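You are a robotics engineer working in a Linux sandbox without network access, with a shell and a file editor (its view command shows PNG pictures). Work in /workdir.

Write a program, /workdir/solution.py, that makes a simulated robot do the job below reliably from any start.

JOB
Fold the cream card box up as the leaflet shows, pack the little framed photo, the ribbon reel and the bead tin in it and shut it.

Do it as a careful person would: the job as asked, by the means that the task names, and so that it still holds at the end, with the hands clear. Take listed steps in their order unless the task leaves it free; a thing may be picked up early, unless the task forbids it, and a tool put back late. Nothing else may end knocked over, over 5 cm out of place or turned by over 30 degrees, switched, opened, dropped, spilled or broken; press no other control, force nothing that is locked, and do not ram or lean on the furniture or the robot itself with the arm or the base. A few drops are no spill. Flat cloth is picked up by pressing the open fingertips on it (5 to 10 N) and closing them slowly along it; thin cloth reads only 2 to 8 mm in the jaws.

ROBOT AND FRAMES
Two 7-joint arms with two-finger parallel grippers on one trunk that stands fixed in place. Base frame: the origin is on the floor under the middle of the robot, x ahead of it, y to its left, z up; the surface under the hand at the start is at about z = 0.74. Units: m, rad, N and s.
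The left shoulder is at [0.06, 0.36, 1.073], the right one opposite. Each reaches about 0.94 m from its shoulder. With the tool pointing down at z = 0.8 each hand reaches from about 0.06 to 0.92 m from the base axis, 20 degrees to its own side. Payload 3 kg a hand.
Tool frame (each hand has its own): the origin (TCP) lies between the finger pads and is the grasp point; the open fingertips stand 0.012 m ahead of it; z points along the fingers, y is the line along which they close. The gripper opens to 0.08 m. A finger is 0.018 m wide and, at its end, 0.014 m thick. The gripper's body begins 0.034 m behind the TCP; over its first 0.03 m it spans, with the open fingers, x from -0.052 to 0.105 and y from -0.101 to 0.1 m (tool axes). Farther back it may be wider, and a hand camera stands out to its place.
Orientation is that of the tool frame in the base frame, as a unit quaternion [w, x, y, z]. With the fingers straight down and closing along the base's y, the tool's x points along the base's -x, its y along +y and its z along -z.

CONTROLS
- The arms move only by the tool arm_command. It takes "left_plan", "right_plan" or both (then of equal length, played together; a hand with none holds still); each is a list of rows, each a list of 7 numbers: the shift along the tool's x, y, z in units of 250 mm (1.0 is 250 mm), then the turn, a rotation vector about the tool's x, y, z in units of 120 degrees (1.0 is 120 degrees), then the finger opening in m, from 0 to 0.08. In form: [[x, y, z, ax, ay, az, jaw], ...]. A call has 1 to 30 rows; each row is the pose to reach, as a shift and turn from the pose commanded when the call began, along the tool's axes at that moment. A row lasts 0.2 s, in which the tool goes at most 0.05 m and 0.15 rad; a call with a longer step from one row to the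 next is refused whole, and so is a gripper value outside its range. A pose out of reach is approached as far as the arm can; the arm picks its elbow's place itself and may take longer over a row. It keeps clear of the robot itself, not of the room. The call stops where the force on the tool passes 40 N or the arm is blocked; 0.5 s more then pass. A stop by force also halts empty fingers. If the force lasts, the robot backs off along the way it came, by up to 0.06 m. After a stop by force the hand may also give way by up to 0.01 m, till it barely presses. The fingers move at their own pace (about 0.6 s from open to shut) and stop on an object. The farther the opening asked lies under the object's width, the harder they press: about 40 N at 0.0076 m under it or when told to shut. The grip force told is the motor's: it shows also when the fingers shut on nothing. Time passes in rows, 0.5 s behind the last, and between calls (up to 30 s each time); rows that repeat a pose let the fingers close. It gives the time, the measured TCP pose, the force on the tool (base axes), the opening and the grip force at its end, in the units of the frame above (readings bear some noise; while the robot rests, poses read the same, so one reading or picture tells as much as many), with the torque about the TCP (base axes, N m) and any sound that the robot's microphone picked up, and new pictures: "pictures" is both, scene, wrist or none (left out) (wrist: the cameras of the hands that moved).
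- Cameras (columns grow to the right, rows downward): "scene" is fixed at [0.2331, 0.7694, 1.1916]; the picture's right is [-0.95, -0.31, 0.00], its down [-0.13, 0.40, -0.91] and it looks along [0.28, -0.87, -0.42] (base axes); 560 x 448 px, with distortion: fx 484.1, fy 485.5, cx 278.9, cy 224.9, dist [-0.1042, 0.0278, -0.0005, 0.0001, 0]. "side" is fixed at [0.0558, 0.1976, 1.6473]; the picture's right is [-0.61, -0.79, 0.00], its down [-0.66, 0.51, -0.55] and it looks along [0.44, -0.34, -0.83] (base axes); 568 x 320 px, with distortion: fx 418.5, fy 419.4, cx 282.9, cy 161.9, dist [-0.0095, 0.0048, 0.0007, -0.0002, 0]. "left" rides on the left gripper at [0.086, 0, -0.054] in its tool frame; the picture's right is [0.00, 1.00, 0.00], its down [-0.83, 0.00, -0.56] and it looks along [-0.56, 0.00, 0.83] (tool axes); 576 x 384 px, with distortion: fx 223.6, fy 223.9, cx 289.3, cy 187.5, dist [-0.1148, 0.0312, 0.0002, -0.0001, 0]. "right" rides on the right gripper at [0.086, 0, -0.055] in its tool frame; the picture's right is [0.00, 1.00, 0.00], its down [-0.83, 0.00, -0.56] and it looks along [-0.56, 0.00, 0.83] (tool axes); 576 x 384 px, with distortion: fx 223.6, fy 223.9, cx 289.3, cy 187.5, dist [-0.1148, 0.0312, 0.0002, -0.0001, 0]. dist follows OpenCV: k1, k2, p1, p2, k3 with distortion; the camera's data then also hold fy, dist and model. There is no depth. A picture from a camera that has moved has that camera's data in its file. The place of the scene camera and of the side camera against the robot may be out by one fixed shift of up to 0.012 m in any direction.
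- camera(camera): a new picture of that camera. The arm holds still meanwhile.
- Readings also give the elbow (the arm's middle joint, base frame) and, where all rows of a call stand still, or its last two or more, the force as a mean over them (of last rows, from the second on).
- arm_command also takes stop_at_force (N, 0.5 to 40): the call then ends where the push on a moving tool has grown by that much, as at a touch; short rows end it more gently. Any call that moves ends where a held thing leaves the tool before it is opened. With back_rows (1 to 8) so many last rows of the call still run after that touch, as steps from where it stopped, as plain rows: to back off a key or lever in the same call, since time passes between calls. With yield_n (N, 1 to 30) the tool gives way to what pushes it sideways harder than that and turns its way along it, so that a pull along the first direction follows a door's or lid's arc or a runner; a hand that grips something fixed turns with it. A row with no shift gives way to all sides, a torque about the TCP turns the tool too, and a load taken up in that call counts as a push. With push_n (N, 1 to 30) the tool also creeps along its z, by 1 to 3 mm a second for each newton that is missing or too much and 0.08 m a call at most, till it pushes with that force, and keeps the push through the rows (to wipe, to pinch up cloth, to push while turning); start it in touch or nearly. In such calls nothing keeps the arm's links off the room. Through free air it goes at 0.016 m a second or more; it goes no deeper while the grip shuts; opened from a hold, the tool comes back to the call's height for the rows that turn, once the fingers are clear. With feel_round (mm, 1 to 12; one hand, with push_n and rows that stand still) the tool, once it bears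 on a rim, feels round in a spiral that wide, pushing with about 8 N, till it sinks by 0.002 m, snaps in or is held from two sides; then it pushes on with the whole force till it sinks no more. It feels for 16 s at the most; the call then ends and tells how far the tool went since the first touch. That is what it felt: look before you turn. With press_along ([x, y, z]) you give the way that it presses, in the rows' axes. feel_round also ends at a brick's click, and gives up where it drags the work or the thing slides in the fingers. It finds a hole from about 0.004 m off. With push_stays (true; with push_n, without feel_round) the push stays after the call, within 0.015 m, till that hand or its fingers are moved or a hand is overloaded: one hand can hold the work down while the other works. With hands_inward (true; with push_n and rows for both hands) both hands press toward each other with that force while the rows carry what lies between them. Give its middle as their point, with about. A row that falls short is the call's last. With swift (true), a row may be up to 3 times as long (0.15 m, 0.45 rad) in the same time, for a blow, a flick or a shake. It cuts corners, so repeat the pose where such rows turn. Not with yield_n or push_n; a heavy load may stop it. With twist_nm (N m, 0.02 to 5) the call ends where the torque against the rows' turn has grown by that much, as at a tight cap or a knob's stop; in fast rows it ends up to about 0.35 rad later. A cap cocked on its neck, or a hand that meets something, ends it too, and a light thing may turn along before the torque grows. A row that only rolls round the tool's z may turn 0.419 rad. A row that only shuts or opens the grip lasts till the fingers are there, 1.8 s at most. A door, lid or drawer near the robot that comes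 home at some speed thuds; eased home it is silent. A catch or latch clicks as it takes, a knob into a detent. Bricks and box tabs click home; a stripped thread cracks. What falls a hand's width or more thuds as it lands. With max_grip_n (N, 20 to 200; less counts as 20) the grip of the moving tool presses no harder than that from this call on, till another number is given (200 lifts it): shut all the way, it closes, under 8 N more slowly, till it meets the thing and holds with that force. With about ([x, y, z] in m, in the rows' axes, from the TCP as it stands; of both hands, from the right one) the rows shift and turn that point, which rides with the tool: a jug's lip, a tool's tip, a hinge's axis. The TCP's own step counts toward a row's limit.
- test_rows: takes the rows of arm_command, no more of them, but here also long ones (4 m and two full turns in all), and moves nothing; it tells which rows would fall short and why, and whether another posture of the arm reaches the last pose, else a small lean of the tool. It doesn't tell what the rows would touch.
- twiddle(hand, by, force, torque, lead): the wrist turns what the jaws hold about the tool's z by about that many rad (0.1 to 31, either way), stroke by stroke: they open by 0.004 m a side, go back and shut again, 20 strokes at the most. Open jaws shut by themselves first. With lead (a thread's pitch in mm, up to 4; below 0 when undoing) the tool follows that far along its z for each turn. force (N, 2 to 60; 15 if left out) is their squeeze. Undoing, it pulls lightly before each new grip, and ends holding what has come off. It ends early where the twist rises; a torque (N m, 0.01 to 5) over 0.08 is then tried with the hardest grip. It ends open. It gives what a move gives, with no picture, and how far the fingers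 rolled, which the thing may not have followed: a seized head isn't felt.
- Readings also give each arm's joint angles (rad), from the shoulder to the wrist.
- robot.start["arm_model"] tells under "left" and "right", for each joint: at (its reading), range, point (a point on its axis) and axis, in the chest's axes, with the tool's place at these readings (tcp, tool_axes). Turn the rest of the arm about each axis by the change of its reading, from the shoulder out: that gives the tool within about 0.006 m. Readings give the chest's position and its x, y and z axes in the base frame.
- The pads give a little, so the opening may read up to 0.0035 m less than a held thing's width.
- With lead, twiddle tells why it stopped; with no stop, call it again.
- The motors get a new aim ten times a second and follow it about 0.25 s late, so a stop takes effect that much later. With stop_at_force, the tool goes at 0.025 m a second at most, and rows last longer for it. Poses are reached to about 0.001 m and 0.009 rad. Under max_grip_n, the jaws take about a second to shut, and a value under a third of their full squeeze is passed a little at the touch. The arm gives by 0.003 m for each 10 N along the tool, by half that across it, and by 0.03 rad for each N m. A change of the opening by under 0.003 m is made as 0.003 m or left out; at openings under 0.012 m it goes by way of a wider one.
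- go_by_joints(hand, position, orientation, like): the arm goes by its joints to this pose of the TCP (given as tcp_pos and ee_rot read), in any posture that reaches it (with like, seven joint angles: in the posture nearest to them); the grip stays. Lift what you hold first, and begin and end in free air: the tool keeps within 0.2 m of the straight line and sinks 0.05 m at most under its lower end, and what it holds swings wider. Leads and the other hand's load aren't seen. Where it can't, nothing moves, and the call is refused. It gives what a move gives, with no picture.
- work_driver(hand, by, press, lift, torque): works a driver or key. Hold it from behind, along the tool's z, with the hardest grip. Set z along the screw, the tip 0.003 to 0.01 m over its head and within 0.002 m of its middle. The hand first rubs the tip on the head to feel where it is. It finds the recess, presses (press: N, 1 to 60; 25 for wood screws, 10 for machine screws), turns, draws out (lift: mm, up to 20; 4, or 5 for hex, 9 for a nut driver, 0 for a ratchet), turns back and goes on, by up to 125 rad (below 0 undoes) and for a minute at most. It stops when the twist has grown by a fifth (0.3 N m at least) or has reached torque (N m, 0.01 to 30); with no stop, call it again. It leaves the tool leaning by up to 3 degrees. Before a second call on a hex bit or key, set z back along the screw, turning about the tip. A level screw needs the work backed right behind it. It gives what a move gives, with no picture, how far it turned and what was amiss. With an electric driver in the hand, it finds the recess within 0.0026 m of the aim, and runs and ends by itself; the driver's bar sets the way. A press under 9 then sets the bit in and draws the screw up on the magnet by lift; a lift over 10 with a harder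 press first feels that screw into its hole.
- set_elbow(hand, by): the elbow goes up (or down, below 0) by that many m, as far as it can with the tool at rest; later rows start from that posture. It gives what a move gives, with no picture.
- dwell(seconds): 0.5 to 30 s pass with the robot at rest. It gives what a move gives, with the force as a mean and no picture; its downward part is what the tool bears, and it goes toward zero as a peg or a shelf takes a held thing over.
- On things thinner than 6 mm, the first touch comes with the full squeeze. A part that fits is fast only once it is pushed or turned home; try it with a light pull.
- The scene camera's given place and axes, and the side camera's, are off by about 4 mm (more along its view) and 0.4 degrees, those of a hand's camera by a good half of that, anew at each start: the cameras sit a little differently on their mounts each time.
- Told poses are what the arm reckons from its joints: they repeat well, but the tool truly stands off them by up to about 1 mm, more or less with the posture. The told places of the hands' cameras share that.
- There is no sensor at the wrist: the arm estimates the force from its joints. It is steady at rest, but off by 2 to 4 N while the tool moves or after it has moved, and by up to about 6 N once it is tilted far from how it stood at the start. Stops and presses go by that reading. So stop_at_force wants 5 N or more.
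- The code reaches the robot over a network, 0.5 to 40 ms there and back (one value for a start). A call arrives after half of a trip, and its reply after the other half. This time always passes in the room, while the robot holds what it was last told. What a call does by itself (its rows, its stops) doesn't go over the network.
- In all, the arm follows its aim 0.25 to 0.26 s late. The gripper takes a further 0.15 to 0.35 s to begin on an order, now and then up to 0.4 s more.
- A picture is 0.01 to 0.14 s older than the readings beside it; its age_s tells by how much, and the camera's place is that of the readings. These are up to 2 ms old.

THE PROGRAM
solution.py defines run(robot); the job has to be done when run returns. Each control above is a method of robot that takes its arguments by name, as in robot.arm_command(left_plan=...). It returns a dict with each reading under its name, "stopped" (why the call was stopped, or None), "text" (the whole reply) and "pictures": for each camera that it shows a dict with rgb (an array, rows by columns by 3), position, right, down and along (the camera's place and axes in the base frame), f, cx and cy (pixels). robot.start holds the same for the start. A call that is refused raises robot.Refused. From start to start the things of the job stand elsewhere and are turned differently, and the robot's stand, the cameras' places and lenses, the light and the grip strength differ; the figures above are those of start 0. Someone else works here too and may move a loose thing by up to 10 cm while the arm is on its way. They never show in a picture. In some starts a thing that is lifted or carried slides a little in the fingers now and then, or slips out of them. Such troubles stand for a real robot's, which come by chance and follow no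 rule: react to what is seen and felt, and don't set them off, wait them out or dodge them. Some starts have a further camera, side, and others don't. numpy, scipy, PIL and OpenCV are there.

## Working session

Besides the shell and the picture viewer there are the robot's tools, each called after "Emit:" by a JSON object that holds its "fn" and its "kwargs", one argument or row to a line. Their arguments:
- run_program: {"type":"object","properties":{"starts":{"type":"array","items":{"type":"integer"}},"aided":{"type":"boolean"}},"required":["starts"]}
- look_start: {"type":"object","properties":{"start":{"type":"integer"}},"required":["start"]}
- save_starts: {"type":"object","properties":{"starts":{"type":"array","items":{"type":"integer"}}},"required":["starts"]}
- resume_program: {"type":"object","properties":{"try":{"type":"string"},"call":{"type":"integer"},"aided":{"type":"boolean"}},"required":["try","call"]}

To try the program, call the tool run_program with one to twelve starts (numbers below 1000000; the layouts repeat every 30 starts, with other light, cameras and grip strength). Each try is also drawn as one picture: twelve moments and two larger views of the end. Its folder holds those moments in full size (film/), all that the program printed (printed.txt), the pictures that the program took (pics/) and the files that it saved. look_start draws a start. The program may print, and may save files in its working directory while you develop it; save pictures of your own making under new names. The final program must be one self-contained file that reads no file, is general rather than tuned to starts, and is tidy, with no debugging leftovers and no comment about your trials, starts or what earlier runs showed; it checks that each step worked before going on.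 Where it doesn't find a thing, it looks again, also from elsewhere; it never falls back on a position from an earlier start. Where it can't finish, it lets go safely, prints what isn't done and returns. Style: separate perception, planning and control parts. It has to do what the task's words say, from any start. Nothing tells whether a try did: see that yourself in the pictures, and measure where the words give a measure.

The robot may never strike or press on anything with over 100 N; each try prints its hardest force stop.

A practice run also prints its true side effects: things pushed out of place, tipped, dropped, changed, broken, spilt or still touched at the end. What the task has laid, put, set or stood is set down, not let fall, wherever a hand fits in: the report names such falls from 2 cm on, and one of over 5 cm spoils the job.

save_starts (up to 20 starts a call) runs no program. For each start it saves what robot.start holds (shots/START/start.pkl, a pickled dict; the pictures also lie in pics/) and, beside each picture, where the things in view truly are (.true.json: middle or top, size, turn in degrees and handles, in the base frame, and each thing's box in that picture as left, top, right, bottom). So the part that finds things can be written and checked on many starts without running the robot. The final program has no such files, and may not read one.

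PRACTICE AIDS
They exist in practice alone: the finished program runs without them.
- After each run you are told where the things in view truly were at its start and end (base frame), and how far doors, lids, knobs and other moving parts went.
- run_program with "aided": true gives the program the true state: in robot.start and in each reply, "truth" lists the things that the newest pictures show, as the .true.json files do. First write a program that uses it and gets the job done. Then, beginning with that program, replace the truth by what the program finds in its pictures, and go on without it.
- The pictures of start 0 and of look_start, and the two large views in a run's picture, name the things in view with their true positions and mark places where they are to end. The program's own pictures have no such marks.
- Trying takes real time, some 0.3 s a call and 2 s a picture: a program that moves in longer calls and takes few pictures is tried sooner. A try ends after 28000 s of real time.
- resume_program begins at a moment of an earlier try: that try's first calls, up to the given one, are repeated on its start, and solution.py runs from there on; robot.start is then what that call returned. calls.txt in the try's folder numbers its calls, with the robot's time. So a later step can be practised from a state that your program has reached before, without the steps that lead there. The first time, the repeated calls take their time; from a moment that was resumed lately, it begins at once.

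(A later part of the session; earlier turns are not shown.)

```bash
cd /workdir; cat dev/p/b_see.py
```

```text
# ======================================================================================
# Perception
# ======================================================================================

CARD_RED = 0.11          # how much higher log(R/G) is on the card than on the table
CANVAS = (660, 440)


def fill_hull(image, points, value=1):
    hull = cv2.convexHull(np.round(np.clip(points, -4000, 4000) * 16).astype(np.int32))
    cv2.fillConvexPoly(image, hull, value, cv2.LINE_8, 4)


def grown(mask, cells):
    return cv2.dilate(mask.astype(np.uint8), cv2.getStructuringElement(cv2.MORPH_ELLIPSE, (2 * cells + 1,) * 2)) > 0


def lookup(image, points, outside=0):
    """Values of an image at (column, row) points."""
    u, v = np.round(points[..., 0]).astype(int), np.round(points[..., 1]).astype(int)
    inside = (u >= 0) & (v >= 0) & (u < image.shape[1]) & (v < image.shape[0])
    return np.where(inside, image[v * inside, u * inside], outside)


class Camera:
    """What has been learnt about a hand camera: the table's colour in it, and the error of its mount."""

    def __init__(self):
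        self.table_colour = None
        self.error = np.zeros(7)          # turn and shift in its own axes; swelling of outlines in pixels

    def learn_colour(self, red, blue):
        """The table is the greenest large surface in sight."""
        counts, edges = np.histogram(red, 120, (-0.3, 0.3))
        counts = gaussian_filter1d(counts.astype(float), 1.5)
        first = np.argmax(counts > 0.25 * counts.max())
        level = edges[first + np.argmax(counts[first:first + 8])]
        near = abs(red - level) < 0.025
        self.table_colour = np.median(red[near]), np.median(blue[near])


class View:
    """One undistorted picture. card is 0 on the table and 1 on card; seen leaves out the robot itself."""

    def __init__(self, picture, camera, solids=(), balls=()):
        self.camera, self.focus = camera, picture['f']
        self.position = np.array(picture['position']) * 1000
        self.axes = np.array([picture['right'], picture['down'], picture['along']]).T
        self.centre = vec(*CANVAS) / 2
        lens = np.array([[picture['f'], 0, picture['cx']], [0, picture.get('fy', self.focus), picture['cy']], [0, 0, 1]])
        ideal = np.array([[self.focus, 0, self.centre[0]], [0, self.focus, self.centre[1]], [0, 0, 1]])
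        maps = cv2.initUndistortRectifyMap(lens, np.array(picture.get('dist', [0.0] * 5)), None, ideal, CANVAS, cv2.CV_32FC1)
        raw = cv2.GaussianBlur(np.asarray(picture['rgb'], np.float32), (0, 0), 0.9)
        self.rgb = cv2.remap(raw, *maps, cv2.INTER_LINEAR)
        seen = (cv2.remap(np.ones(raw.shape[:2], np.float32), *maps, cv2.INTER_LINEAR) > 0.99).astype(np.uint8)
        for solid in solids:
            if self.in_camera(solid)[:, 2].min() > 5:
                fill_hull(seen, self.project(solid), 0)
        for middle, radius in balls:
            depth = self.in_camera(middle)[2]
            if depth > radius:
                ring = [middle + rot(self.axes @ a, t) @ self.axes @ b * radius
                        for a, b in ((X, Y), (Y, Z), (Z, X)) for t in range(0, 360, 30)]
                fill_hull(seen, self.project(np.array(ring)), 0)
        self.seen = ~grown(seen == 0, 2)
        logs = np.log(self.rgb + 4)
        red, blue = logs[..., 0] - logs[..., 1], logs[..., 2] - logs[..., 1]
        if camera.table_colour is None:
            usable = self.seen & (self.rgb.max(-1) < 248) & (self.rgb[..., 1] > 70)
            camera.learn_colour(red[usable], blue[usable])
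        self.red, self.blue = red - camera.table_colour[0], blue - camera.table_colour[1]
        clipped = np.clip((self.rgb[..., 0] - 246) / 7, 0, 1)
        self.card = np.maximum(np.clip(self.red / CARD_RED, 0, 1.15), clipped)
        self.bare = self.seen & (self.card < 0.45) & (self.red > -0.07) & (abs(self.blue) < 0.2)
        coloured = np.any([thing.colour(self.red, self.blue) for thing in THINGS], 0)
        self.clear = self.seen & ~grown(coloured, 3)

    def in_camera(self, points):
        turn = Rotation.from_rotvec(np.radians(self.camera.error[:3])).as_matrix()
        return ((points - self.position) @ self.axes - self.camera.error[3:6]) @ turn

    def pixels(self, local):
        return local[..., :2] * (self.focus / np.maximum(local[..., 2:], 5.0)) + self.centre

    def project(self, points):
        return self.pixels(self.in_camera(points))

    def on_plane(self, pixels, z):
        """Where the rays through these pixels meet a level plane z above the table."""
        turn = Rotation.from_rotvec(np.radians(self.camera.error[:3])).as_matrix()
        rays = np.concatenate([(pixels - self.centre) / self.focus, np.ones_like(pixels[..., :1])], -1) @ turn.T @ self.axes.T
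        origin = self.position + self.axes @ self.camera.error[3:6]
        return origin + rays * ((TABLE_Z + z - origin[2]) / np.minimum(rays[..., 2:], -1e-3))

    def keep_to(self, table):
        """Distrusts card colour that shows against anything but the table's top."""
        grid = np.stack(np.meshgrid(np.arange(CANVAS[0]), np.arange(CANVAS[1])), -1).astype(float)
        self.clear &= self.bare | table.value(table.top, self.on_plane(grid, 0))

    def silhouette(self, box, scale=1):
        mask = np.zeros((CANVAS[1] * scale, CANVAS[0] * scale), np.uint8)
        for slab in box.placed(SLABS):
            fill_hull(mask, self.project(slab) * scale)
        return mask > 0

    def votes(self):
        """+1 where card is seen, -1 where the table is seen, 0 where the picture does not tell."""
        return np.where(self.clear, np.clip(2 * self.card - 1, -1, 1), 0).astype(np.float32)


Matches = namedtuple('Matches', 'index normal target expected')


def match_outline(view, box, reach):
    """Pairs points of the box's predicted outline with the step from card to table found across them."""
    rim = view.project(np.concatenate(box.placed(RIMS)))
    along = rim[:, 2] - rim[:, 1]
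    normal = along[:, ::-1] * (1, -1) / (np.linalg.norm(along, axis=1, keepdims=True) + 1e-9)
    normal, index = np.r_[normal, -normal], np.tile(np.arange(len(rim)), 2)
    face = (np.sum((rim[index, 1] - rim[index, 0]) * normal, 1) > 0).astype(int)
    start = rim[index, face]
    covered = view.silhouette(box, 3)
    outer = ~np.any([lookup(covered, (start + normal * d) * 3, True) for d in (0.7, 2, 4)], 0)
    outer &= lookup(covered, (start - normal * 2) * 3, False) & lookup(view.clear, start + normal * 4, False)
    outer &= lookup(view.seen, start - normal * 3, False)
    index, face, normal, start = index[outer], face[outer], normal[outer], start[outer]
    steps = np.arange(-reach - 4, reach + 4.1, 0.5)
    line = start[:, None] + normal[:, None] * steps[:, None]
    card = map_coordinates(view.card, [line[..., 1], line[..., 0]], order=1)
    fall = -gaussian_filter1d(card, 2.4, axis=1, order=1, mode='nearest') * 2
    bare_beyond = np.roll(gaussian_filter1d(card, 2, axis=1), -7, 1) < 0.5
    usable = bare_beyond & (abs(steps) <= reach) & (fall >= np.roll(fall, 1, 1)) & (fall >= np.roll(fall, -1, 1))
    usable &= np.roll(lookup(view.clear, line, False), -6, 1) & np.roll(lookup(view.seen, line, False), 4, 1)
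    best = np.argmax(fall * usable * (1 - 0.3 * abs(steps) / reach), 1).clip(1, len(steps) - 2)
    rows = np.arange(len(best))
    before, peak, after = fall[rows, best - 1], fall[rows, best], fall[rows, best + 1]
    found = usable[rows, best] & (peak > 0.08)
    offset = steps[best] + 0.25 * (after - before) / np.maximum(2 * peak - before - after, 1e-6)
    target = start + normal * offset[:, None]
    return Matches((index[found], face[found]), normal[found], target[found], len(index))


def outline_errors(view, box, matches):
    points = view.project(np.concatenate(box.placed(RIMS))[matches.index])
    return np.sum((matches.target - points) * matches.normal, 1) - view.camera.error[6]


Fit = namedtuple('Fit', 'box support share')
MOUNT_SCATTER = vec(0.3, 0.3, 0.3, 2.5, 2.5, 2.5, 0.4)


def fit_box(views, box, hinges=(), cameras=(), reaches=(12, 6, 3, 3)):
    """Fits the box's pose, the given hinges and the given cameras' mounts to the outline in the views.

    Gives the box, the number of outline points that agree, and their share of those in sight."""
    prior = np.concatenate([box.pose, [box.angles[h] for h in hinges]] + [np.zeros(7)] * len(cameras))
    scatter = np.concatenate([(15, 15, 8), [6] * len(hinges)] + [MOUNT_SCATTER] * len(cameras))
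    values = np.concatenate([prior[:3 + len(hinges)]] + [camera.error for camera in cameras])

    def apply(v):
        for k, camera in enumerate(cameras):
            camera.error = v[3 + len(hinges) + 7 * k:][:7].copy()
        return box.but(v[:3], zip(hinges, v[3:]))

    def errors(v):
        trial = apply(v)
        return np.concatenate([outline_errors(view, trial, m) for view, m in zip(views, matches)])

    matches = [match_outline(view, box, 3) for view in views if not reaches]
    for reach in reaches:
        matches = [match_outline(view, apply(values), reach) for view in views]
        weights = np.ones(sum(len(m.target) for m in matches))
        for _ in range(2):
            values = least_squares(lambda v: np.r_[errors(v) * weights, (v - prior) / scatter], values,
                                   x_scale=scatter, max_nfev=3).x
            weights = 1 / (1 + (errors(values) / (reach / 3.5)) ** 2)
    support = int(np.sum(abs(errors(values)) < 1.3))
    return Fit(apply(values), support, support / max(1, sum(m.expected for m in matches)))


def search_box(views, box, xs, ys, yaws, count):
    """The poses of a coarse grid at which the box covers most card and has most table around it."""
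    upright = box.but((0, 0, 0))
    inner = np.concatenate(upright.placed({
        name: rim[::4, 1] + (SLABS[name].mean(0) - rim[::4, 1]) * 0.15 for name, rim in RIMS.items()}))
    shadow = np.zeros((200, 200), np.uint8)
    for slab in upright.placed(SLABS):
        fill_hull(shadow, slab[:, :2] / 4 + 100)
    around = (np.argwhere(grown(shadow, 4) & ~grown(shadow, 3))[::4, ::-1] - 100) * 4.0
    points = np.r_[inner, on_table(around, (0, 0, 0))]
    weights = np.r_[np.full(len(inner), 1 / len(inner)), np.full(len(around), -0.7 / len(around))]
    shifts = np.array([(x, y, 0) for x in xs for y in ys], float)
    scores = np.zeros((len(yaws), len(shifts)))
    for view in views:
        votes = cv2.GaussianBlur(view.votes(), (0, 0), 2.5)
        moved = view.in_camera(shifts) - view.in_camera(0 * X)
        for k, yaw in enumerate(yaws):
            local = view.in_camera(points @ rot(Z, yaw).T)
            scores[k] += lookup(votes, view.pixels(local + moved[:, None])) @ weights
    guesses = []
    for _ in range(count):
        k, j = np.unravel_index(scores.argmax(), scores.shape)
        guesses.append(box.but((*shifts[j, :2], yaws[k])))
        scores[np.ix_(abs(wrap(yaws - yaws[k])) < 25, np.linalg.norm(shifts - shifts[j], axis=1) < 60)] = -np.inf
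    return guesses


def scan_hinge(views, box, hinge, angles):
    """Of these angles of one hinge, the one that explains the views best; in doubt, the one expected."""
    scores = np.zeros(len(angles))
    for view in views:
        votes = view.votes()
        scores += [votes[view.silhouette(box.but(angles={hinge: a}))].sum() for a in angles]
    doubt = 0.05 * np.ptp(scores) + 10
    return float(angles[np.argmax(scores - doubt * abs(angles - box.angles[hinge]) / 45)])


def find_thing(view, thing, base=0.0):
    """The pose of a thing lying base above the table, from the outline of its colour; None if not in sight."""
    mask = cv2.morphologyEx((thing.colour(view.red, view.blue) & view.seen).astype(np.uint8),
                            cv2.MORPH_CLOSE, np.ones((3, 3), np.uint8))
    if thing is REEL:
        shape = on_table(footprint(REEL) * REEL_LABEL / REEL.width, (0, 0, 0), thing.height)
    else:
        shape = np.concatenate([on_table(footprint(thing), (0, 0, 0), z) for z in (0, thing.height)])
    shape = shape - Z * TABLE_Z
    directions = np.array([heading(a) for a in range(0, 360, 10)]).T
    best = None
    for contour in cv2.findContours(mask, cv2.RETR_EXTERNAL, cv2.CHAIN_APPROX_NONE)[0]:
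        pixels = contour[:, 0].astype(float)
        if cv2.contourArea(cv2.convexHull(contour)) < 120:
            continue
        extent = (pixels @ directions).max(0)
        middle = view.on_plane(pixels.mean(0), base + thing.height)

        def errors(v):
            return (view.project(on_table(shape, v, base)) @ directions).max(0) + v[3] - extent

        for yaw in (0,) if thing is REEL else (0, 60, 120):
            fit = least_squares(errors, (*middle[:2], yaw, 0), loss='soft_l1', max_nfev=25)
            per_pixel = view.in_camera(middle)[2] / view.focus
            misfit = (np.sqrt(np.mean(fit.fun ** 2)) + 0.5 * max(0, abs(fit.x[3] + 0.5) - 1)) * per_pixel
            if misfit < 2.2 and (best is None or misfit < best[0]):
                best = misfit, fit.x[:3]


class Table:
    """A map of the table from above: its top, its near edge, and what else stands on it."""
    CELL, CORNER, SHAPE = 4.0, vec(100, -800), (400, 260)

    def __init__(self, views, box, places):
        cells = np.stack(np.meshgrid(np.arange(self.SHAPE[1]), np.arange(self.SHAPE[0])), -1)
        self.points = cells * self.CELL + self.CORNER
        pixels = [view.project(on_table(self.points, (0, 0, 0))) for view in views]
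        seen = np.any([lookup(view.seen, p, False) for view, p in zip(views, pixels)], 0)
        bare = np.any([lookup(view.bare, p, False) for view, p in zip(views, pixels)], 0)
        bare = cv2.morphologyEx(bare.astype(np.uint8), cv2.MORPH_OPEN, np.ones((3, 3), np.uint8)) > 0
        loose = self.draw(box.placed(SLABS), 10)
        loose |= self.draw([on_table(footprint(thing), pose) for thing, pose in places.items()], 22)
        _, labels, stats, _ = cv2.connectedComponentsWithStats((bare | loose).astype(np.uint8))
        top = labels == 1 + stats[1:, cv2.CC_STAT_AREA].argmax()
        rows = np.nonzero((top & bare).any(1) & (abs(self.points[:, 0, 1]) < 350))[0]
        self.edge = float(np.percentile(self.points[rows, (top & bare)[rows].argmax(1), 0], 25))
        over = self.points[..., 0] >= self.edge
        self.top = over & (cv2.morphologyEx(top.astype(np.uint8), cv2.MORPH_CLOSE, np.ones((3, 3), np.uint8)) > 0)
        self.taken = cv2.morphologyEx((over & seen & ~self.top).astype(np.uint8), cv2.MORPH_OPEN, np.ones((3, 3), np.uint8)) > 0
        _, labels, stats, _ = cv2.connectedComponentsWithStats(self.taken.astype(np.uint8))
        self.tall = (labels > 0) & (stats[:, cv2.CC_STAT_AREA] * self.CELL ** 2 > 45000)[labels]
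        self.room = self.distance(self.tall)

    def draw(self, outlines, margin=0):
        mask = np.zeros(self.SHAPE, np.uint8)
        for outline in outlines:
            fill_hull(mask, (outline[:, :2] - self.CORNER) / self.CELL)
        return grown(mask, int(round(margin / self.CELL)))

    def distance(self, mask):
        return cv2.distanceTransform((~mask).astype(np.uint8), cv2.DIST_L2, 5) * self.CELL

    def value(self, layer, points):
        return lookup(layer, (points[..., :2] - self.CORNER) / self.CELL, layer.dtype.type(0))


class Scene:
    """What is known of the table, the box and the things to pack."""

    def __init__(self):
        self.table = self.box = None
        self.places = {}
        self.packed = set()

    @staticmethod
    def find_blank(views):
        guesses = search_box(views, Box((0, 0, 0)), np.arange(330, 830, 16), np.arange(-320, 321, 16),
                             np.arange(0, 360, 6), 6)
        fit = max((fit_box(views, guess, reaches=(14, 7, 5)) for guess in guesses), key=lambda f: f.support)
        return fit.box if fit.support > 70 and fit.share > 0.3 else None

    def survey(self, views, box):
        """Calibrates the cameras on the flat blank and maps the table; False if the views disagree."""
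        cameras = list({id(view.camera): view.camera for view in views}.values())
        fit = fit_box(views, box, cameras=cameras, reaches=(10, 6, 4, 3))
        if min(fit_box([view], fit.box, reaches=()).share for view in views) < 0.55:
            for camera in cameras:
                camera.error[:] = 0
            return False
        self.box = fit.box
        self.follow_things(views)
        self.table = Table(views, self.box, self.places)
        return True

    def follow_box(self, views, doubtful=(), rivals=()):
        """Finds the box again and measures its folds, the doubtful ones afresh; False if it is not found."""
        for view in views:
            view.keep_to(self.table)
        fits = [fit_box(views, box) for box in (self.box, *rivals)]
        if max(fit.share for fit in fits) < 0.85:
            x, y, yaw = self.box.pose
            span = np.arange(-144, 145, 12)
            for box in (self.box, *rivals):
                fits += [fit_box(views, g) for g in search_box(views, box, x + span, y + span, yaw + span / 3, 1)]
        box = max(fits, key=lambda f: f.support).box
        for hinge in doubtful:
            box = box.but(angles={hinge: scan_hinge(views, box, hinge, np.arange(0, 131, 4))})
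        folded = [hinge for hinge, angle in box.angles.items() if angle or hinge in doubtful]
        fit = fit_box(views, box, folded if len(views) > 1 else (), reaches=(6, 4, 3))
        if fit.support < 35 or fit.share < 0.45:
            return False
        self.box = fit.box
        return True

    def follow_things(self, views):
        """Notes the place of each thing in sight, from the nearest view; gives those seen."""
        seen = set()
        for thing in THINGS:
            found = [(np.linalg.norm(view.in_camera(on_table((0, 0), pose))), pose) for view in views
                     for pose in [find_thing(view, thing, CARD * (thing in self.packed))] if pose is not None]
            if found:
                self.places[thing] = min(found, key=lambda f: f[0])[1]
                seen.add(thing)
        return seen
```

```bash
cd /workdir; cat dev/p/c_plan.py
```

```text
# ======================================================================================
# Planning
# ======================================================================================

Pose = namedtuple('Pose', 'position axes jaw')
TIP, FINGER, HALF_FINGER = 12.0, 13.0, 8.7       # tips ahead of the tool point; a finger's thickness; half its width
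OPEN = 80.0
SHOULDER = {'left': vec(60, 360, 1073), 'right': vec(60, -360, 1073)}


def tool(camera_side, lean=0.0):
    """Tool axes with the fingers down and the camera to this side; lean tips the wrist toward the camera."""
    return rot(np.cross(Z, camera_side), lean) @ np.array([camera_side, np.cross(camera_side, Z), -Z]).T


def touching(place, axes, jaw, point=(0, 0, TIP)):
    """The pose that puts a point of the tool at a place."""
    return Pose(place - axes @ vec(*point), axes, jaw)


def shifted(pose, shift, jaw=None):
    return Pose(pose.position + shift, pose.axes, pose.jaw if jaw is None else jaw)


def pushing(hand, pose, force):
    """The aim beyond a pose in contact at which the arm's give makes it push with this force."""
    out = (pose.position - SHOULDER[hand]) * (1, 1, 0)
    out /= np.linalg.norm(out)
    return shifted(pose, 0.47 * force + 0.06 * force[2] * Z + 0.154 * (out * force[2] + Z * (out @ force)))


class Stance:
    """The box as the robot stands to it: which hand has which end, and which side is the near one."""

    def __init__(self, box):
        self.box, self.ex, self.ey = box, box.axes[:, 0], box.axes[:, 1]
        self.near = 1 if self.ex[0] < 0 else -1
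        self.front, self.back = HANDS[::self.near]
        self.homeward = self.near * self.ex

    def outward(self, hand):
        return -self.ey if hand == self.front else self.ey

    def height(self):
        return max(slab[:, 2].max() for slab in self.box.placed(SLABS)) - TABLE_Z

    def watching(self, hand, y=None):
        """Above the hand's own end of the box, with the camera on the whole of it."""
        y = y or (-170 if hand == self.front else 200)
        return Pose(self.box.at(0, y, max(200, self.height() + 65)), tool(self.outward(hand), -12), OPEN)

    def aside(self, hand):
        return Pose(self.box.at(0, -320 if hand == self.front else 380, 225), tool(self.outward(hand)), OPEN)

    def across(self, tilt):
        """Tool axes with the jaws along the box; tilt tips the wrist toward the lid end."""
        axes = rot(self.ex, -tilt) @ tool(self.homeward)
        return axes, np.sign(tool(self.homeward)[:, 1] @ -self.ey)

    def poking(self, hand, y, z, lean, force=0.0):
        """Shut fingertips, leaning outward, with their inner edge at y, z on the box's middle line."""
        axes = tool(self.outward(hand), lean)
        return pushing(hand, touching(self.box.at(0, y, z), axes, 0, (-HALF_FINGER, 0, TIP)), -force * self.outward(hand))

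    def handle(self, jaw, above=0.0):
        """The hand and its pose for gripping the box: by the front roll once that is there, else by the near side."""
        if self.box.angles['front wall'] < 80:
            return self.front, Pose(self.box.at(self.near * SIDE_X, 20, 36 + above), tool(-self.ey), jaw)
        tilt = self.box.angles['back wall'] * self.box.tipped
        y, z = vec(END_Y, CARD / 2) + 149.8 * heading(180 - tilt) + (39.5 + above) * heading(90 - tilt)
        return self.back if self.box.tipped else self.front, Pose(self.box.at(0, y, z), self.across(tilt)[0], jaw)


class Blade:
    """The outer face of a finger in the upright plane across a crease: u runs outward from it and z up."""

    def __init__(self, hand, box, crease, outward, length, camera_side, lean=0.0):
        self.hand, self.length, self.lean = hand, length, lean
        self.origin, self.outward = box.at(*crease, 0), box.axes @ outward
        self.axes = tool(camera_side, lean)
        self.felt = vec(0, 0)             # where the crease proved to be, by touch

    def point(self, jaw):
        return vec(7.5 * np.sign(self.lean), -np.sign(self.axes[:, 1] @ self.outward) * (FINGER + jaw / 2), TIP)

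    def at(self, u, z, jaw=0.0, force=(0, 0)):
        place = self.origin + self.outward * (u + self.felt[0]) + Z * (z + self.felt[1])
        return pushing(self.hand, touching(place, self.axes, jaw, self.point(jaw)), self.outward * force[0] + Z * force[1])

    def read(self, pose):
        offset = pose.position + pose.axes @ self.point(0) - self.origin
        return vec(offset @ self.outward, offset[2]) - self.felt

    def on_edge(self, angle, force, height):
        """Pressing on the panel's cut edge, toward the crease, with the tip this high at the start."""
        u, z = vec(0, height + 0.8) + (self.length - 0.5) * heading(angle) + 0.8 * heading(angle - 90)
        return self.at(u - 0.5, z, force=-force * heading(angle))

    def on_face(self, angle, force=0.0, beyond=0.0, spread=False):
        """Pushing on the panel's outer face; spread keeps the other finger behind the crease."""
        reach = self.length + beyond + np.interp(angle, (105, 140), (-13.5, -4.5))
        u, z = vec(0.07 * max(0, 105 - angle), CARD / 2) + reach * heading(angle) + CARD / 2 * heading(angle - 90)
        return self.at(u, z, max(0, 2 * (20 - u)) * spread, force * heading(angle + 90))

    def on_roll(self, wall, roll, along, jaw=0.0, drop=0.0):
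        """On the inner wall, so far along it, with the front wall and the two creases at its top folded so far."""
        u, z = roll_point(wall, roll, along) + drop * vec(0.27, -1)
        return self.at(u, max(3, z), jaw)


def roll_point(wall, roll, along):
    return (vec(0, CARD / 2) + WALL_HEIGHT * heading(wall) + ROLL_WIDTH * heading(wall + roll / 2)
            + along * heading(wall + roll) + CARD / 2 * heading(wall + roll - 90))


def roll_paths(blade):
    """Raises the front wall and rolls the inner wall over it; the outer finger ends up backing the wall."""
    raising = [blade.at(104, 12), blade.at(102, 4)] + [
        blade.on_roll(wall, roll, 46, drop=27) for wall, roll in
        ((0, 37), (4, 45), (8, 52), (14, 57), (20, 62), (28, 65), (35, 68))]
    rolling = [blade.on_roll(*way) for way in (
        (42, 68, 18), (50, 68, 19), (58, 67, 20), (65, 66, 21, 20), (72, 65, 23, 30), (80, 64, 25, 40),
        (85, 63, 28, 50), (90, 62, 31, 60), (90, 66, 35, 60), (90, 70, 39, 60), (90, 80, 42, 60), (90, 90, 44, 60))]
    tucking = []
    for stop in (105, 115, 125, 135, 145, 153, 160):
        for roll in (stop - 6, stop - 3, stop, stop):
            u, z = roll_point(89, roll, np.interp(roll, (90, 150), (31, 38.5)))
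            tucking.append(blade.at(u - FINGER, z, 60 if roll < 116 else 4.5 - u))
    return raising, rolling, tucking


def pinch_path(stance, blade):
    """Squeezes the inner wall upright with a rock of the wrist, so that its tabs come over their slots."""
    way = []
    for width, z, rock, jaw in ((27, 9, 0, 27), (27, 7, 0, 27), (23, 7, 1, 23), (19, 7, 3, 19), (15, 7, 6, 15),
                                (12, 7, 9, 0), (11, 7, 12, 0), (10, 7, 6, 0), (10, 7, 0, 0)):
        axes, front = stance.across(-rock)
        place = blade.origin + blade.outward * (CARD / 2 + blade.felt[0]) + Z * (z + blade.felt[1])
        way += [touching(place, axes, jaw, (0, front * width / 2, TIP))] * 5
    return way


def ear_pose(stance, side, end, angle, gap=0.0):
    """The narrow side of the fingertips on an ear that is folded by this angle."""
    along, inward = end * Y, -side * X
    cos, sin = heading(angle)
    place = vec(side * 87.5, end * EAR_Y, np.interp(angle, (0, 40, 90, 120, 158), (8, 9, 15, 11, 7)))
    place += 38 * (along * cos + inward * sin) + (CARD / 2 + gap) * (along * sin - inward * cos)
    cos, sin = heading(np.clip(angle, 5, 140))
    axes = tool(stance.box.axes @ (along * sin - inward * cos), np.interp(angle, (90, 140), (10, 4)))
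    return touching(stance.box.at(*place), axes, 0, (-HALF_FINGER, 0, TIP))


def tipping_pose(stance, angle, force=0.0, gap=0.0):
    """Fingertips on the front wall of the tray tipped by this angle, pushing toward the back crease."""
    y, z = (154.6 + gap) * heading(180 - angle) + 28.5 * heading(90 - angle)
    pose = stance.poking(stance.front, END_Y + y, CARD / 2 + z, 0)
    return pushing(stance.front, pose, -force * (stance.ey * y + Z * z) / np.hypot(y, z))


def lid_point(wall, lid, along, gap=0.0):
    return (vec(END_Y, CARD / 2) + WALL_HEIGHT * heading(wall) + along * heading(wall + lid)
            + (CARD / 2 + gap) * heading(wall + lid - 90))


def lid_pose(stance, wall, lid, along, jaw=0.0, gap=0.0):
    """The leading finger on the outside of the lid, the wrist leaning back."""
    axes, front = stance.across(50)
    corner = jaw / 2 + np.interp(130 - wall - lid, (-3, 3), (0, FINGER))
    return touching(stance.box.at(0, *lid_point(wall, lid, along, gap)), axes, jaw, (0, front * corner, TIP))


def spanning_pose(stance, ajar, gap=0.0):
    """Open jaws over the back corner: one finger backs the wall, the other holds the lid this far ajar."""
    axes, front = stance.across(ajar + np.degrees(np.arcsin(0.155 * np.cos(np.radians(ajar)))))
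    return touching(stance.box.at(0, END_Y + 2 + gap, 36), axes, OPEN, (0, -front * OPEN / 2, TIP))


def flap_pose(stance, ajar, flap, force=0.0, gap=0.0):
    """Fingertips on the flap of the lid that stands this far ajar."""
    angle = 180 - ajar + flap
    y, z = lid_point(90, 90 - ajar, LID_LENGTH, -CARD / 2) + 22 * heading(angle) + (CARD / 2 + gap) * heading(angle - 90)
    return stance.poking(stance.front, y, z, 25, force)


FOLDING_ROOM = (rectangle(-168, 168, -138, 260), rectangle(-88, 88, -212, 342))


def far_hand_room(table, pose, near):
    """How far the gripper stays from the leaflet while it folds the far side and the far wing."""
    reach = [(-near * x, y + d) for x, y in ((238, -50), (225, 239)) for d in (-32, -16, 0, 16, 32)]
    return table.value(table.room, on_table(reach, pose)).min()


def slide_path(start, goal):
    """Poses of the box from start to goal: first round and toward the robot, then along the table's edge."""
    middle = (0, 64)
    goal = vec(*goal[:2], start[2] + wrap(goal[2] - start[2]))
    a, b = (vec(*on_table(middle, pose)[:2], pose[2]) for pose in (start, goal))
    bend = vec(b[0], a[1], b[2]) if b[0] < a[0] else vec(a[0], b[1], a[2])
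    way = [p + (q - p) * t for p, q in ((a, bend), (bend, b)) for t in np.linspace(0.125, 1, 8)]
    return [vec(*on_table(-vec(*middle), w)[:2], w[2]) for w in way]


def room_needed(table, box, goal):
    """The cells that the box passes over on its way to goal and that the fingers need there."""
    flat = Box(box.pose)
    outlines = [slab for pose in [box.pose] + slide_path(box.pose, goal)[1::2] for slab in flat.but(pose).placed(SLABS)]
    outlines += [on_table(outline, goal) for outline in FOLDING_ROOM]
    outlines.append(on_table(rectangle(100, 168, -65, -35) * (Stance(box).near, 1), box.pose))
    return table.draw(outlines)


def in_the_way(table, room, places):
    return [thing for thing, pose in places.items() if (room & table.draw([on_table(footprint(thing, 4), pose)])).any()]


def work_place(table, box, places):
    """Where to fold: square to the robot, clear of the leaflet, and with few things to move out of the way."""
    near = Stance(box).near
    options = [box.pose] if abs(wrap(box.pose[2], 180)) < 5 else []
    for y in near * np.arange(0, 141, 20):
        pose = vec(table.edge + 160, y, 90 + 90 * near)
        while pose[0] > table.edge + 80 and far_hand_room(table, pose, near) < 16:
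            pose[0] -= 5
        options.append(pose)

    def cost(pose):
        room, x, y = room_needed(table, box, pose), pose[0] - table.edge, near * pose[1]
        return (max(0, 11 - far_hand_room(table, pose, near)) + max(0, 75 - x, x - 200, -10 - y, y - 150)
                + max(0, 125 - x) / 20 + abs(y - 70) / 70 + 1.5 * (pose is not box.pose)
                + (room & table.taken).sum() / 10 + sum(2 if t is TIN else 1 for t in in_the_way(table, room, places)))

    return min(options, key=cost)


def nearer_hand(place):
    return 'left' if place[1] > 0 else 'right'


def grasp_choices(table, thing, pose, others):
    """(room to spare, turn of the camera's side against the thing) for each way to grip it."""
    low = table.distance(table.taken | table.draw([on_table(footprint(t), p) for t, p in others.items()]))
    fingers = [(s * (thing.width / 2 + d), y) for s in (1, -1) for d in (5, 16, 28) for y in (-9, 9)]
    hand = [(x, y) for x in (-100, -50, 0, 50, 100) for y in (-31, 31)] + [(0, -52), (-20, 105), (20, 105)]
    choices = []
    for turn in range(0, 360, 30 if thing is REEL else 180):
        frame = pose + (0, 0, turn)
        choices.append((min(table.value(low, on_table(fingers, frame)).min(),
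                            table.value(table.room, on_table(hand, frame)).min()), turn + 90))
    return choices


def grasp_turn(table, thing, pose, others, camera_side):
    """The grip that has room and whose camera lies most nearly toward camera_side."""
    return max(grasp_choices(table, thing, pose, others),
               key=lambda c: min(c[0], 10) + heading(pose[2] + c[1]) @ camera_side[:2])[1]


def spare_place(table, room, thing, pose, others):
    """The nearest place for a thing that is out of the way and where it can be gripped."""
    blocked = room | ~table.top | table.draw([on_table(footprint(t), p) for t, p in others.items()], 25)
    free = table.distance(blocked)
    spots = table.points[::2, ::2][free[::2, ::2] > thing.width / 2 + 12]
    spots = spots[(spots[:, 0] > table.edge + 60) & (np.linalg.norm(spots - SHOULDER[nearer_hand(pose)][:2], axis=1) < 790)]
    for spot in spots[np.argsort(np.linalg.norm(spots - pose[:2], axis=1))][:400]:
        place = vec(*spot, pose[2])
        if table.value(free, on_table(footprint(thing), place)).min() > 12 and \
                max(grasp_choices(table, thing, place, others))[0] > 10:
            return place
    raise Trouble(f'there is no free place for the {thing.name}')
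```

```bash
cd /workdir; cat dev/p/d_ctrl.py
```

```text
# ======================================================================================
# Control
# ======================================================================================

class Arm:
    """Kinematics of one arm (joints in rad), and balls that fill its links."""

    def __init__(self, model, chest, chest_axes):
        axes, chest = np.array(chest_axes).T, np.array(chest) * 1000
        self.rest = np.array(model['at'])
        self.points = np.array(model['point']) @ axes.T * 1000 + chest
        self.hinges = np.array(model['axis']) @ axes.T
        self.hinges /= np.linalg.norm(self.hinges, axis=1, keepdims=True)
        self.tcp, self.tool = axes @ model['tcp'] * 1000 + chest, axes @ np.array(model['tool_axes']).T
        shoulder, upper, elbow, wrist = self.points[[0, 2, 3, 5]]
        forward = self.hinges[4] * np.sign(self.hinges[4] @ (wrist - elbow))
        balls = [(2, upper, 65), (3, elbow, 70), (2, (shoulder + upper) / 2, 65), (5, wrist, 52),
                 (5, (wrist + self.tcp - self.tool[:, 2] * 227) / 2, 47)]
        balls += [(4, wrist + self.hinges[5] * side - forward * back, radius) for side, back, radius in (
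            (82, 0, 50), (85, 60, 40), (80, 110, 35), (50, 160, 40), (0, 220, 60), (0, 280, 60))]
        balls += [(5, self.tcp - self.tool[:, 2] * back, 46) for back in (245, 207, 170)]
        hand = [(0, 0, -130, 45), (60, 0, -130, 28), (88, 0, -55, 22), (-35, 0, -66, 19)]
        hand += [(0, y, z, 32) for y in (-72, -36, 0, 36, 72) for z in (-62, -90)]
        balls += [(6, self.tcp + self.tool @ ball[:3], ball[3]) for ball in hand]
        self.links, self.middles, self.radii = (np.array(column) for column in zip(*balls))

    def frames(self, joints):
        turns, shifts = [np.eye(3)], [np.zeros(3)]
        for turn, point in zip(Rotation.from_rotvec(self.hinges * (joints - self.rest)[:, None]).as_matrix(), self.points):
            shifts.append(shifts[-1] + turns[-1] @ (point - turn @ point))
            turns.append(turns[-1] @ turn)
        return np.array(turns[1:]), np.array(shifts[1:])

    def balls(self, joints):
        turns, shifts = self.frames(joints)
        return np.einsum('nij,nj->ni', turns[self.links], self.middles) + shifts[self.links]

    def linearised(self, joints):
        """The tool's place and axes, its Jacobian (m, rad), and the places of the joints."""
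        turns, shifts = self.frames(joints)
        tcp, hinges = turns[6] @ self.tcp + shifts[6], np.einsum('nij,nj->ni', turns, self.hinges)
        points = np.einsum('nij,nj->ni', turns, self.points) + shifts
        return tcp, turns[6] @ self.tool, np.r_[np.cross(hinges, tcp - points).T / 1000, hinges.T], points

    def follow(self, joints, pose):
        """The joints after a short step to a pose by the least motion."""
        for _ in range(3):
            tcp, axes, jacobian, _ = self.linearised(joints)
            miss = np.r_[(pose.position - tcp) / 1000, Rotation.from_matrix(pose.axes @ axes.T).as_rotvec()]
            joints = joints + jacobian.T @ np.linalg.solve(jacobian @ jacobian.T + 1e-5 * np.eye(6), miss)
        return joints

    def swing(self, joints):
        """How far the elbow is swung outward from straight up, about the line from shoulder to wrist."""
        shoulder, elbow, wrist = self.linearised(joints)[3][[0, 3, 5]]
        line = (wrist - shoulder) / np.linalg.norm(wrist - shoulder)
        up = Z - line * line[2]
        out = np.cross(up, line) * np.sign(shoulder[1])
        return np.degrees(np.arctan2((elbow - shoulder) @ out, (elbow - shoulder) @ up))

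    def swung(self, joints, pose, swing):
        for _ in range(60):
            miss = swing - self.swing(joints)
            if abs(miss) < 0.5:
                break
            idle = np.linalg.svd(self.linearised(joints)[2])[2][-1]
            rate = (self.swing(joints + idle * 1e-3) - self.swing(joints)) / 1e-3
            joints = self.follow(joints + idle * np.clip(miss / rate, -0.15, 0.15), pose)
        return joints


def turn_between(a, b):
    return Rotation.from_matrix(a.T @ b).as_rotvec()


def attitude(hand, axes):
    """Tool axes as a lean and a bearing of the camera; the bearing never passes the wrist's dead zone."""
    pivot = np.cross(-Z, axes[:, 2])
    lean = pivot / (np.linalg.norm(pivot) + 1e-12) * np.arctan2(np.linalg.norm(pivot), -axes[2, 2])
    x, y, _ = Rotation.from_rotvec(-lean).apply(axes[:, 0])
    side = 1 if hand == 'left' else -1
    return np.r_[np.degrees(lean), side * (wrap(side * np.degrees(np.arctan2(y, x)) - 99) + 99)]


def in_steps(hand, start, way, step, turn):
    rows = []
    for goal in way:
        a, b = attitude(hand, start.axes), attitude(hand, goal.axes)
        angle = 0.6 * np.linalg.norm((b - a)[:3]) + 0.75 * np.linalg.norm(b - a)
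        count = int(max(np.linalg.norm(goal.position - start.position) / step, angle / turn) - 1e-6) + 1
        for t in np.arange(1, count + 1) / count:
            *lean, bearing = a + (b - a) * t
            axes = Rotation.from_rotvec(np.radians(lean)).as_matrix() @ tool(vec(*heading(bearing), 0))
            rows.append(Pose(start.position + (goal.position - start.position) * t, axes, goal.jaw))
        start = goal
    return rows


class Hands:
    """Moves the two hands through poses, keeps the arms apart, and takes their cameras' pictures."""

    def __init__(self, robot):
        self.robot, self.state, self.heard = robot, dict(robot.start), ''
        self.arms = {hand: Arm(self.state['arm_model'][hand], self.state['chest position'], self.state['chest axes'])
                     for hand in HANDS}
        self.aim = {hand: self.measured(hand) for hand in HANDS}
        self.cameras = {hand: Camera() for hand in HANDS}

    def call(self, control, **arguments):
        try:
            reply = getattr(self.robot, control)(**arguments)
        except self.robot.Refused as refusal:
            raise Trouble(f'{control} was refused: {refusal}')
        self.state.update(reply)
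        self.heard += ''.join(line for line in reply['text'].splitlines() if line.startswith('heard'))
        return reply

    def measured(self, hand):
        w, x, y, z = self.state[hand + '_ee_rot']
        return Pose(np.array(self.state[hand + '_tcp_pos']) * 1000, Rotation.from_quat((x, y, z, w)).as_matrix(),
                    float(np.clip(self.state[hand + '_width'] * 1000, 0, OPEN)))

    def force(self, hand):
        return np.array(self.state[hand + '_contact_force'])

    def joints(self):
        return {hand: np.array(self.state[hand + '_joint angles']) for hand in HANDS}

    def gap(self, joints):
        left, right = (self.arms[hand].balls(joints[hand]) for hand in HANDS)
        radii = self.arms['left'].radii[:, None] + self.arms['right'].radii
        return (np.linalg.norm(left[:, None] - right, axis=2) - radii).min()

    def check_apart(self, rows):
        joints = self.joints()
        least = min(-4.0, self.gap(joints) - 2)
        for poses in zip(*rows.values()):
            joints.update({hand: self.arms[hand].follow(joints[hand], pose) for hand, pose in zip(rows, poses)})
            if self.gap(joints) < least:
                raise Trouble('the arms would touch each other')

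    def plan(self, hand, rows):
        start = self.aim[hand]
        return [[*map(float, (row.position - start.position) @ start.axes / 250),
                 *map(float, np.degrees(turn_between(start.axes, row.axes)) / 120),
                 float(np.clip(row.jaw, 0, OPEN)) / 1000] for row in rows]

    def move_both(self, ways, step=45.0, turn=6.3, trim=False, touch=None):
        """Plays a way of poses for one hand or each; with touch, True if it ended at a push of so many newtons.

        With trim the way ends in free air, and what the hand is then off is allowed for in later moves."""
        rows = {hand: in_steps(hand, self.aim[hand], way, step, turn) for hand, way in ways.items()}
        count = max(map(len, rows.values()))
        rows = {hand: way + way[-1:] * (count - len(way)) for hand, way in rows.items()}
        done = 0
        while done < count:
            end = done + 1
            while end < min(count, done + 30) and all(
                    np.linalg.norm(turn_between(self.aim[hand].axes, rows[hand][end].axes)) < 2 for hand in rows):
                end += 1
            part = {hand: way[done:end] for hand, way in rows.items()}
            self.check_apart(part)
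            reply = self.call('arm_command', pictures='none', **({'stop_at_force': touch} if touch else {}),
                              **{hand + '_plan': self.plan(hand, way) for hand, way in part.items()})
            short = False
            for hand, way in part.items():
                goal, now = way[-1], self.measured(hand)
                miss, twist = now.position - goal.position, turn_between(goal.axes, now.axes)
                if reply['stopped'] or hand + ' hand out of reach' in reply['text']:
                    goal = now._replace(jaw=goal.jaw)
                    short |= np.linalg.norm(miss) > 6 or np.linalg.norm(twist) > 0.08
                elif trim and end == count:
                    share = max(0.4, 1 - 0.7 / (np.linalg.norm(miss) + 1e-6))
                    goal = Pose(goal.position + share * miss, goal.axes @ Rotation.from_rotvec(0.3 * twist).as_matrix(), goal.jaw)
                self.aim[hand] = goal
            if reply['stopped'] and touch:
                return True
            if reply['stopped'] or short:
                raise Trouble(reply['stopped'] or 'a pose is out of reach')
            done = end
        return False

    def move(self, hand, way, **options):
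        return self.move_both({hand: list(way)}, **options)

    def grip(self, hand, jaw):
        """Opens or shuts the jaws where they are, and gives the width they come to."""
        self.move(hand, [self.aim[hand]._replace(jaw=jaw)] * 5)
        return self.measured(hand).jaw

    def wait(self, seconds):
        self.call('dwell', seconds=seconds)

    def swing_elbow(self, hand, swing):
        arm, joints, pose = self.arms[hand], self.joints()[hand], self.measured(hand)
        if abs(arm.swing(joints) - swing) > 8:
            x, y, z, w = Rotation.from_matrix(pose.axes).as_quat().tolist()
            self.call('go_by_joints', hand=hand, position=(pose.position / 1000).tolist(), orientation=[w, x, y, z],
                      like=arm.swung(joints, pose, swing).tolist())
            self.aim[hand] = self.measured(hand)._replace(jaw=self.aim[hand].jaw)

    def solids(self, hand):
        """The two fingers and the gripper's body, each as the corners of a convex solid."""
        pose = self.measured(hand)
        finger = [(pose.jaw / 2 + y, z) for y, z in ((-2, 14), (15, 14), (-2, -14), (6, -40), (34, -34))]
        solids = [[(x, s * y, z) for x in (-12, 12) for y, z in finger] for s in (1, -1)]
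        solids.append(list(itertools.product((-33, 33), (-110, 110), (-33, -60))))
        return [np.array(solid) @ pose.axes.T + pose.position for solid in solids]

    def view(self, hand):
        other = HANDS[hand == 'left']
        picture = self.call('camera', camera=hand)['pictures'][hand]
        balls = zip(self.arms[other].balls(self.joints()[other]), self.arms[other].radii + 14)
        return View(picture, self.cameras[hand], self.solids(hand) + self.solids(other)[:2], balls)
```

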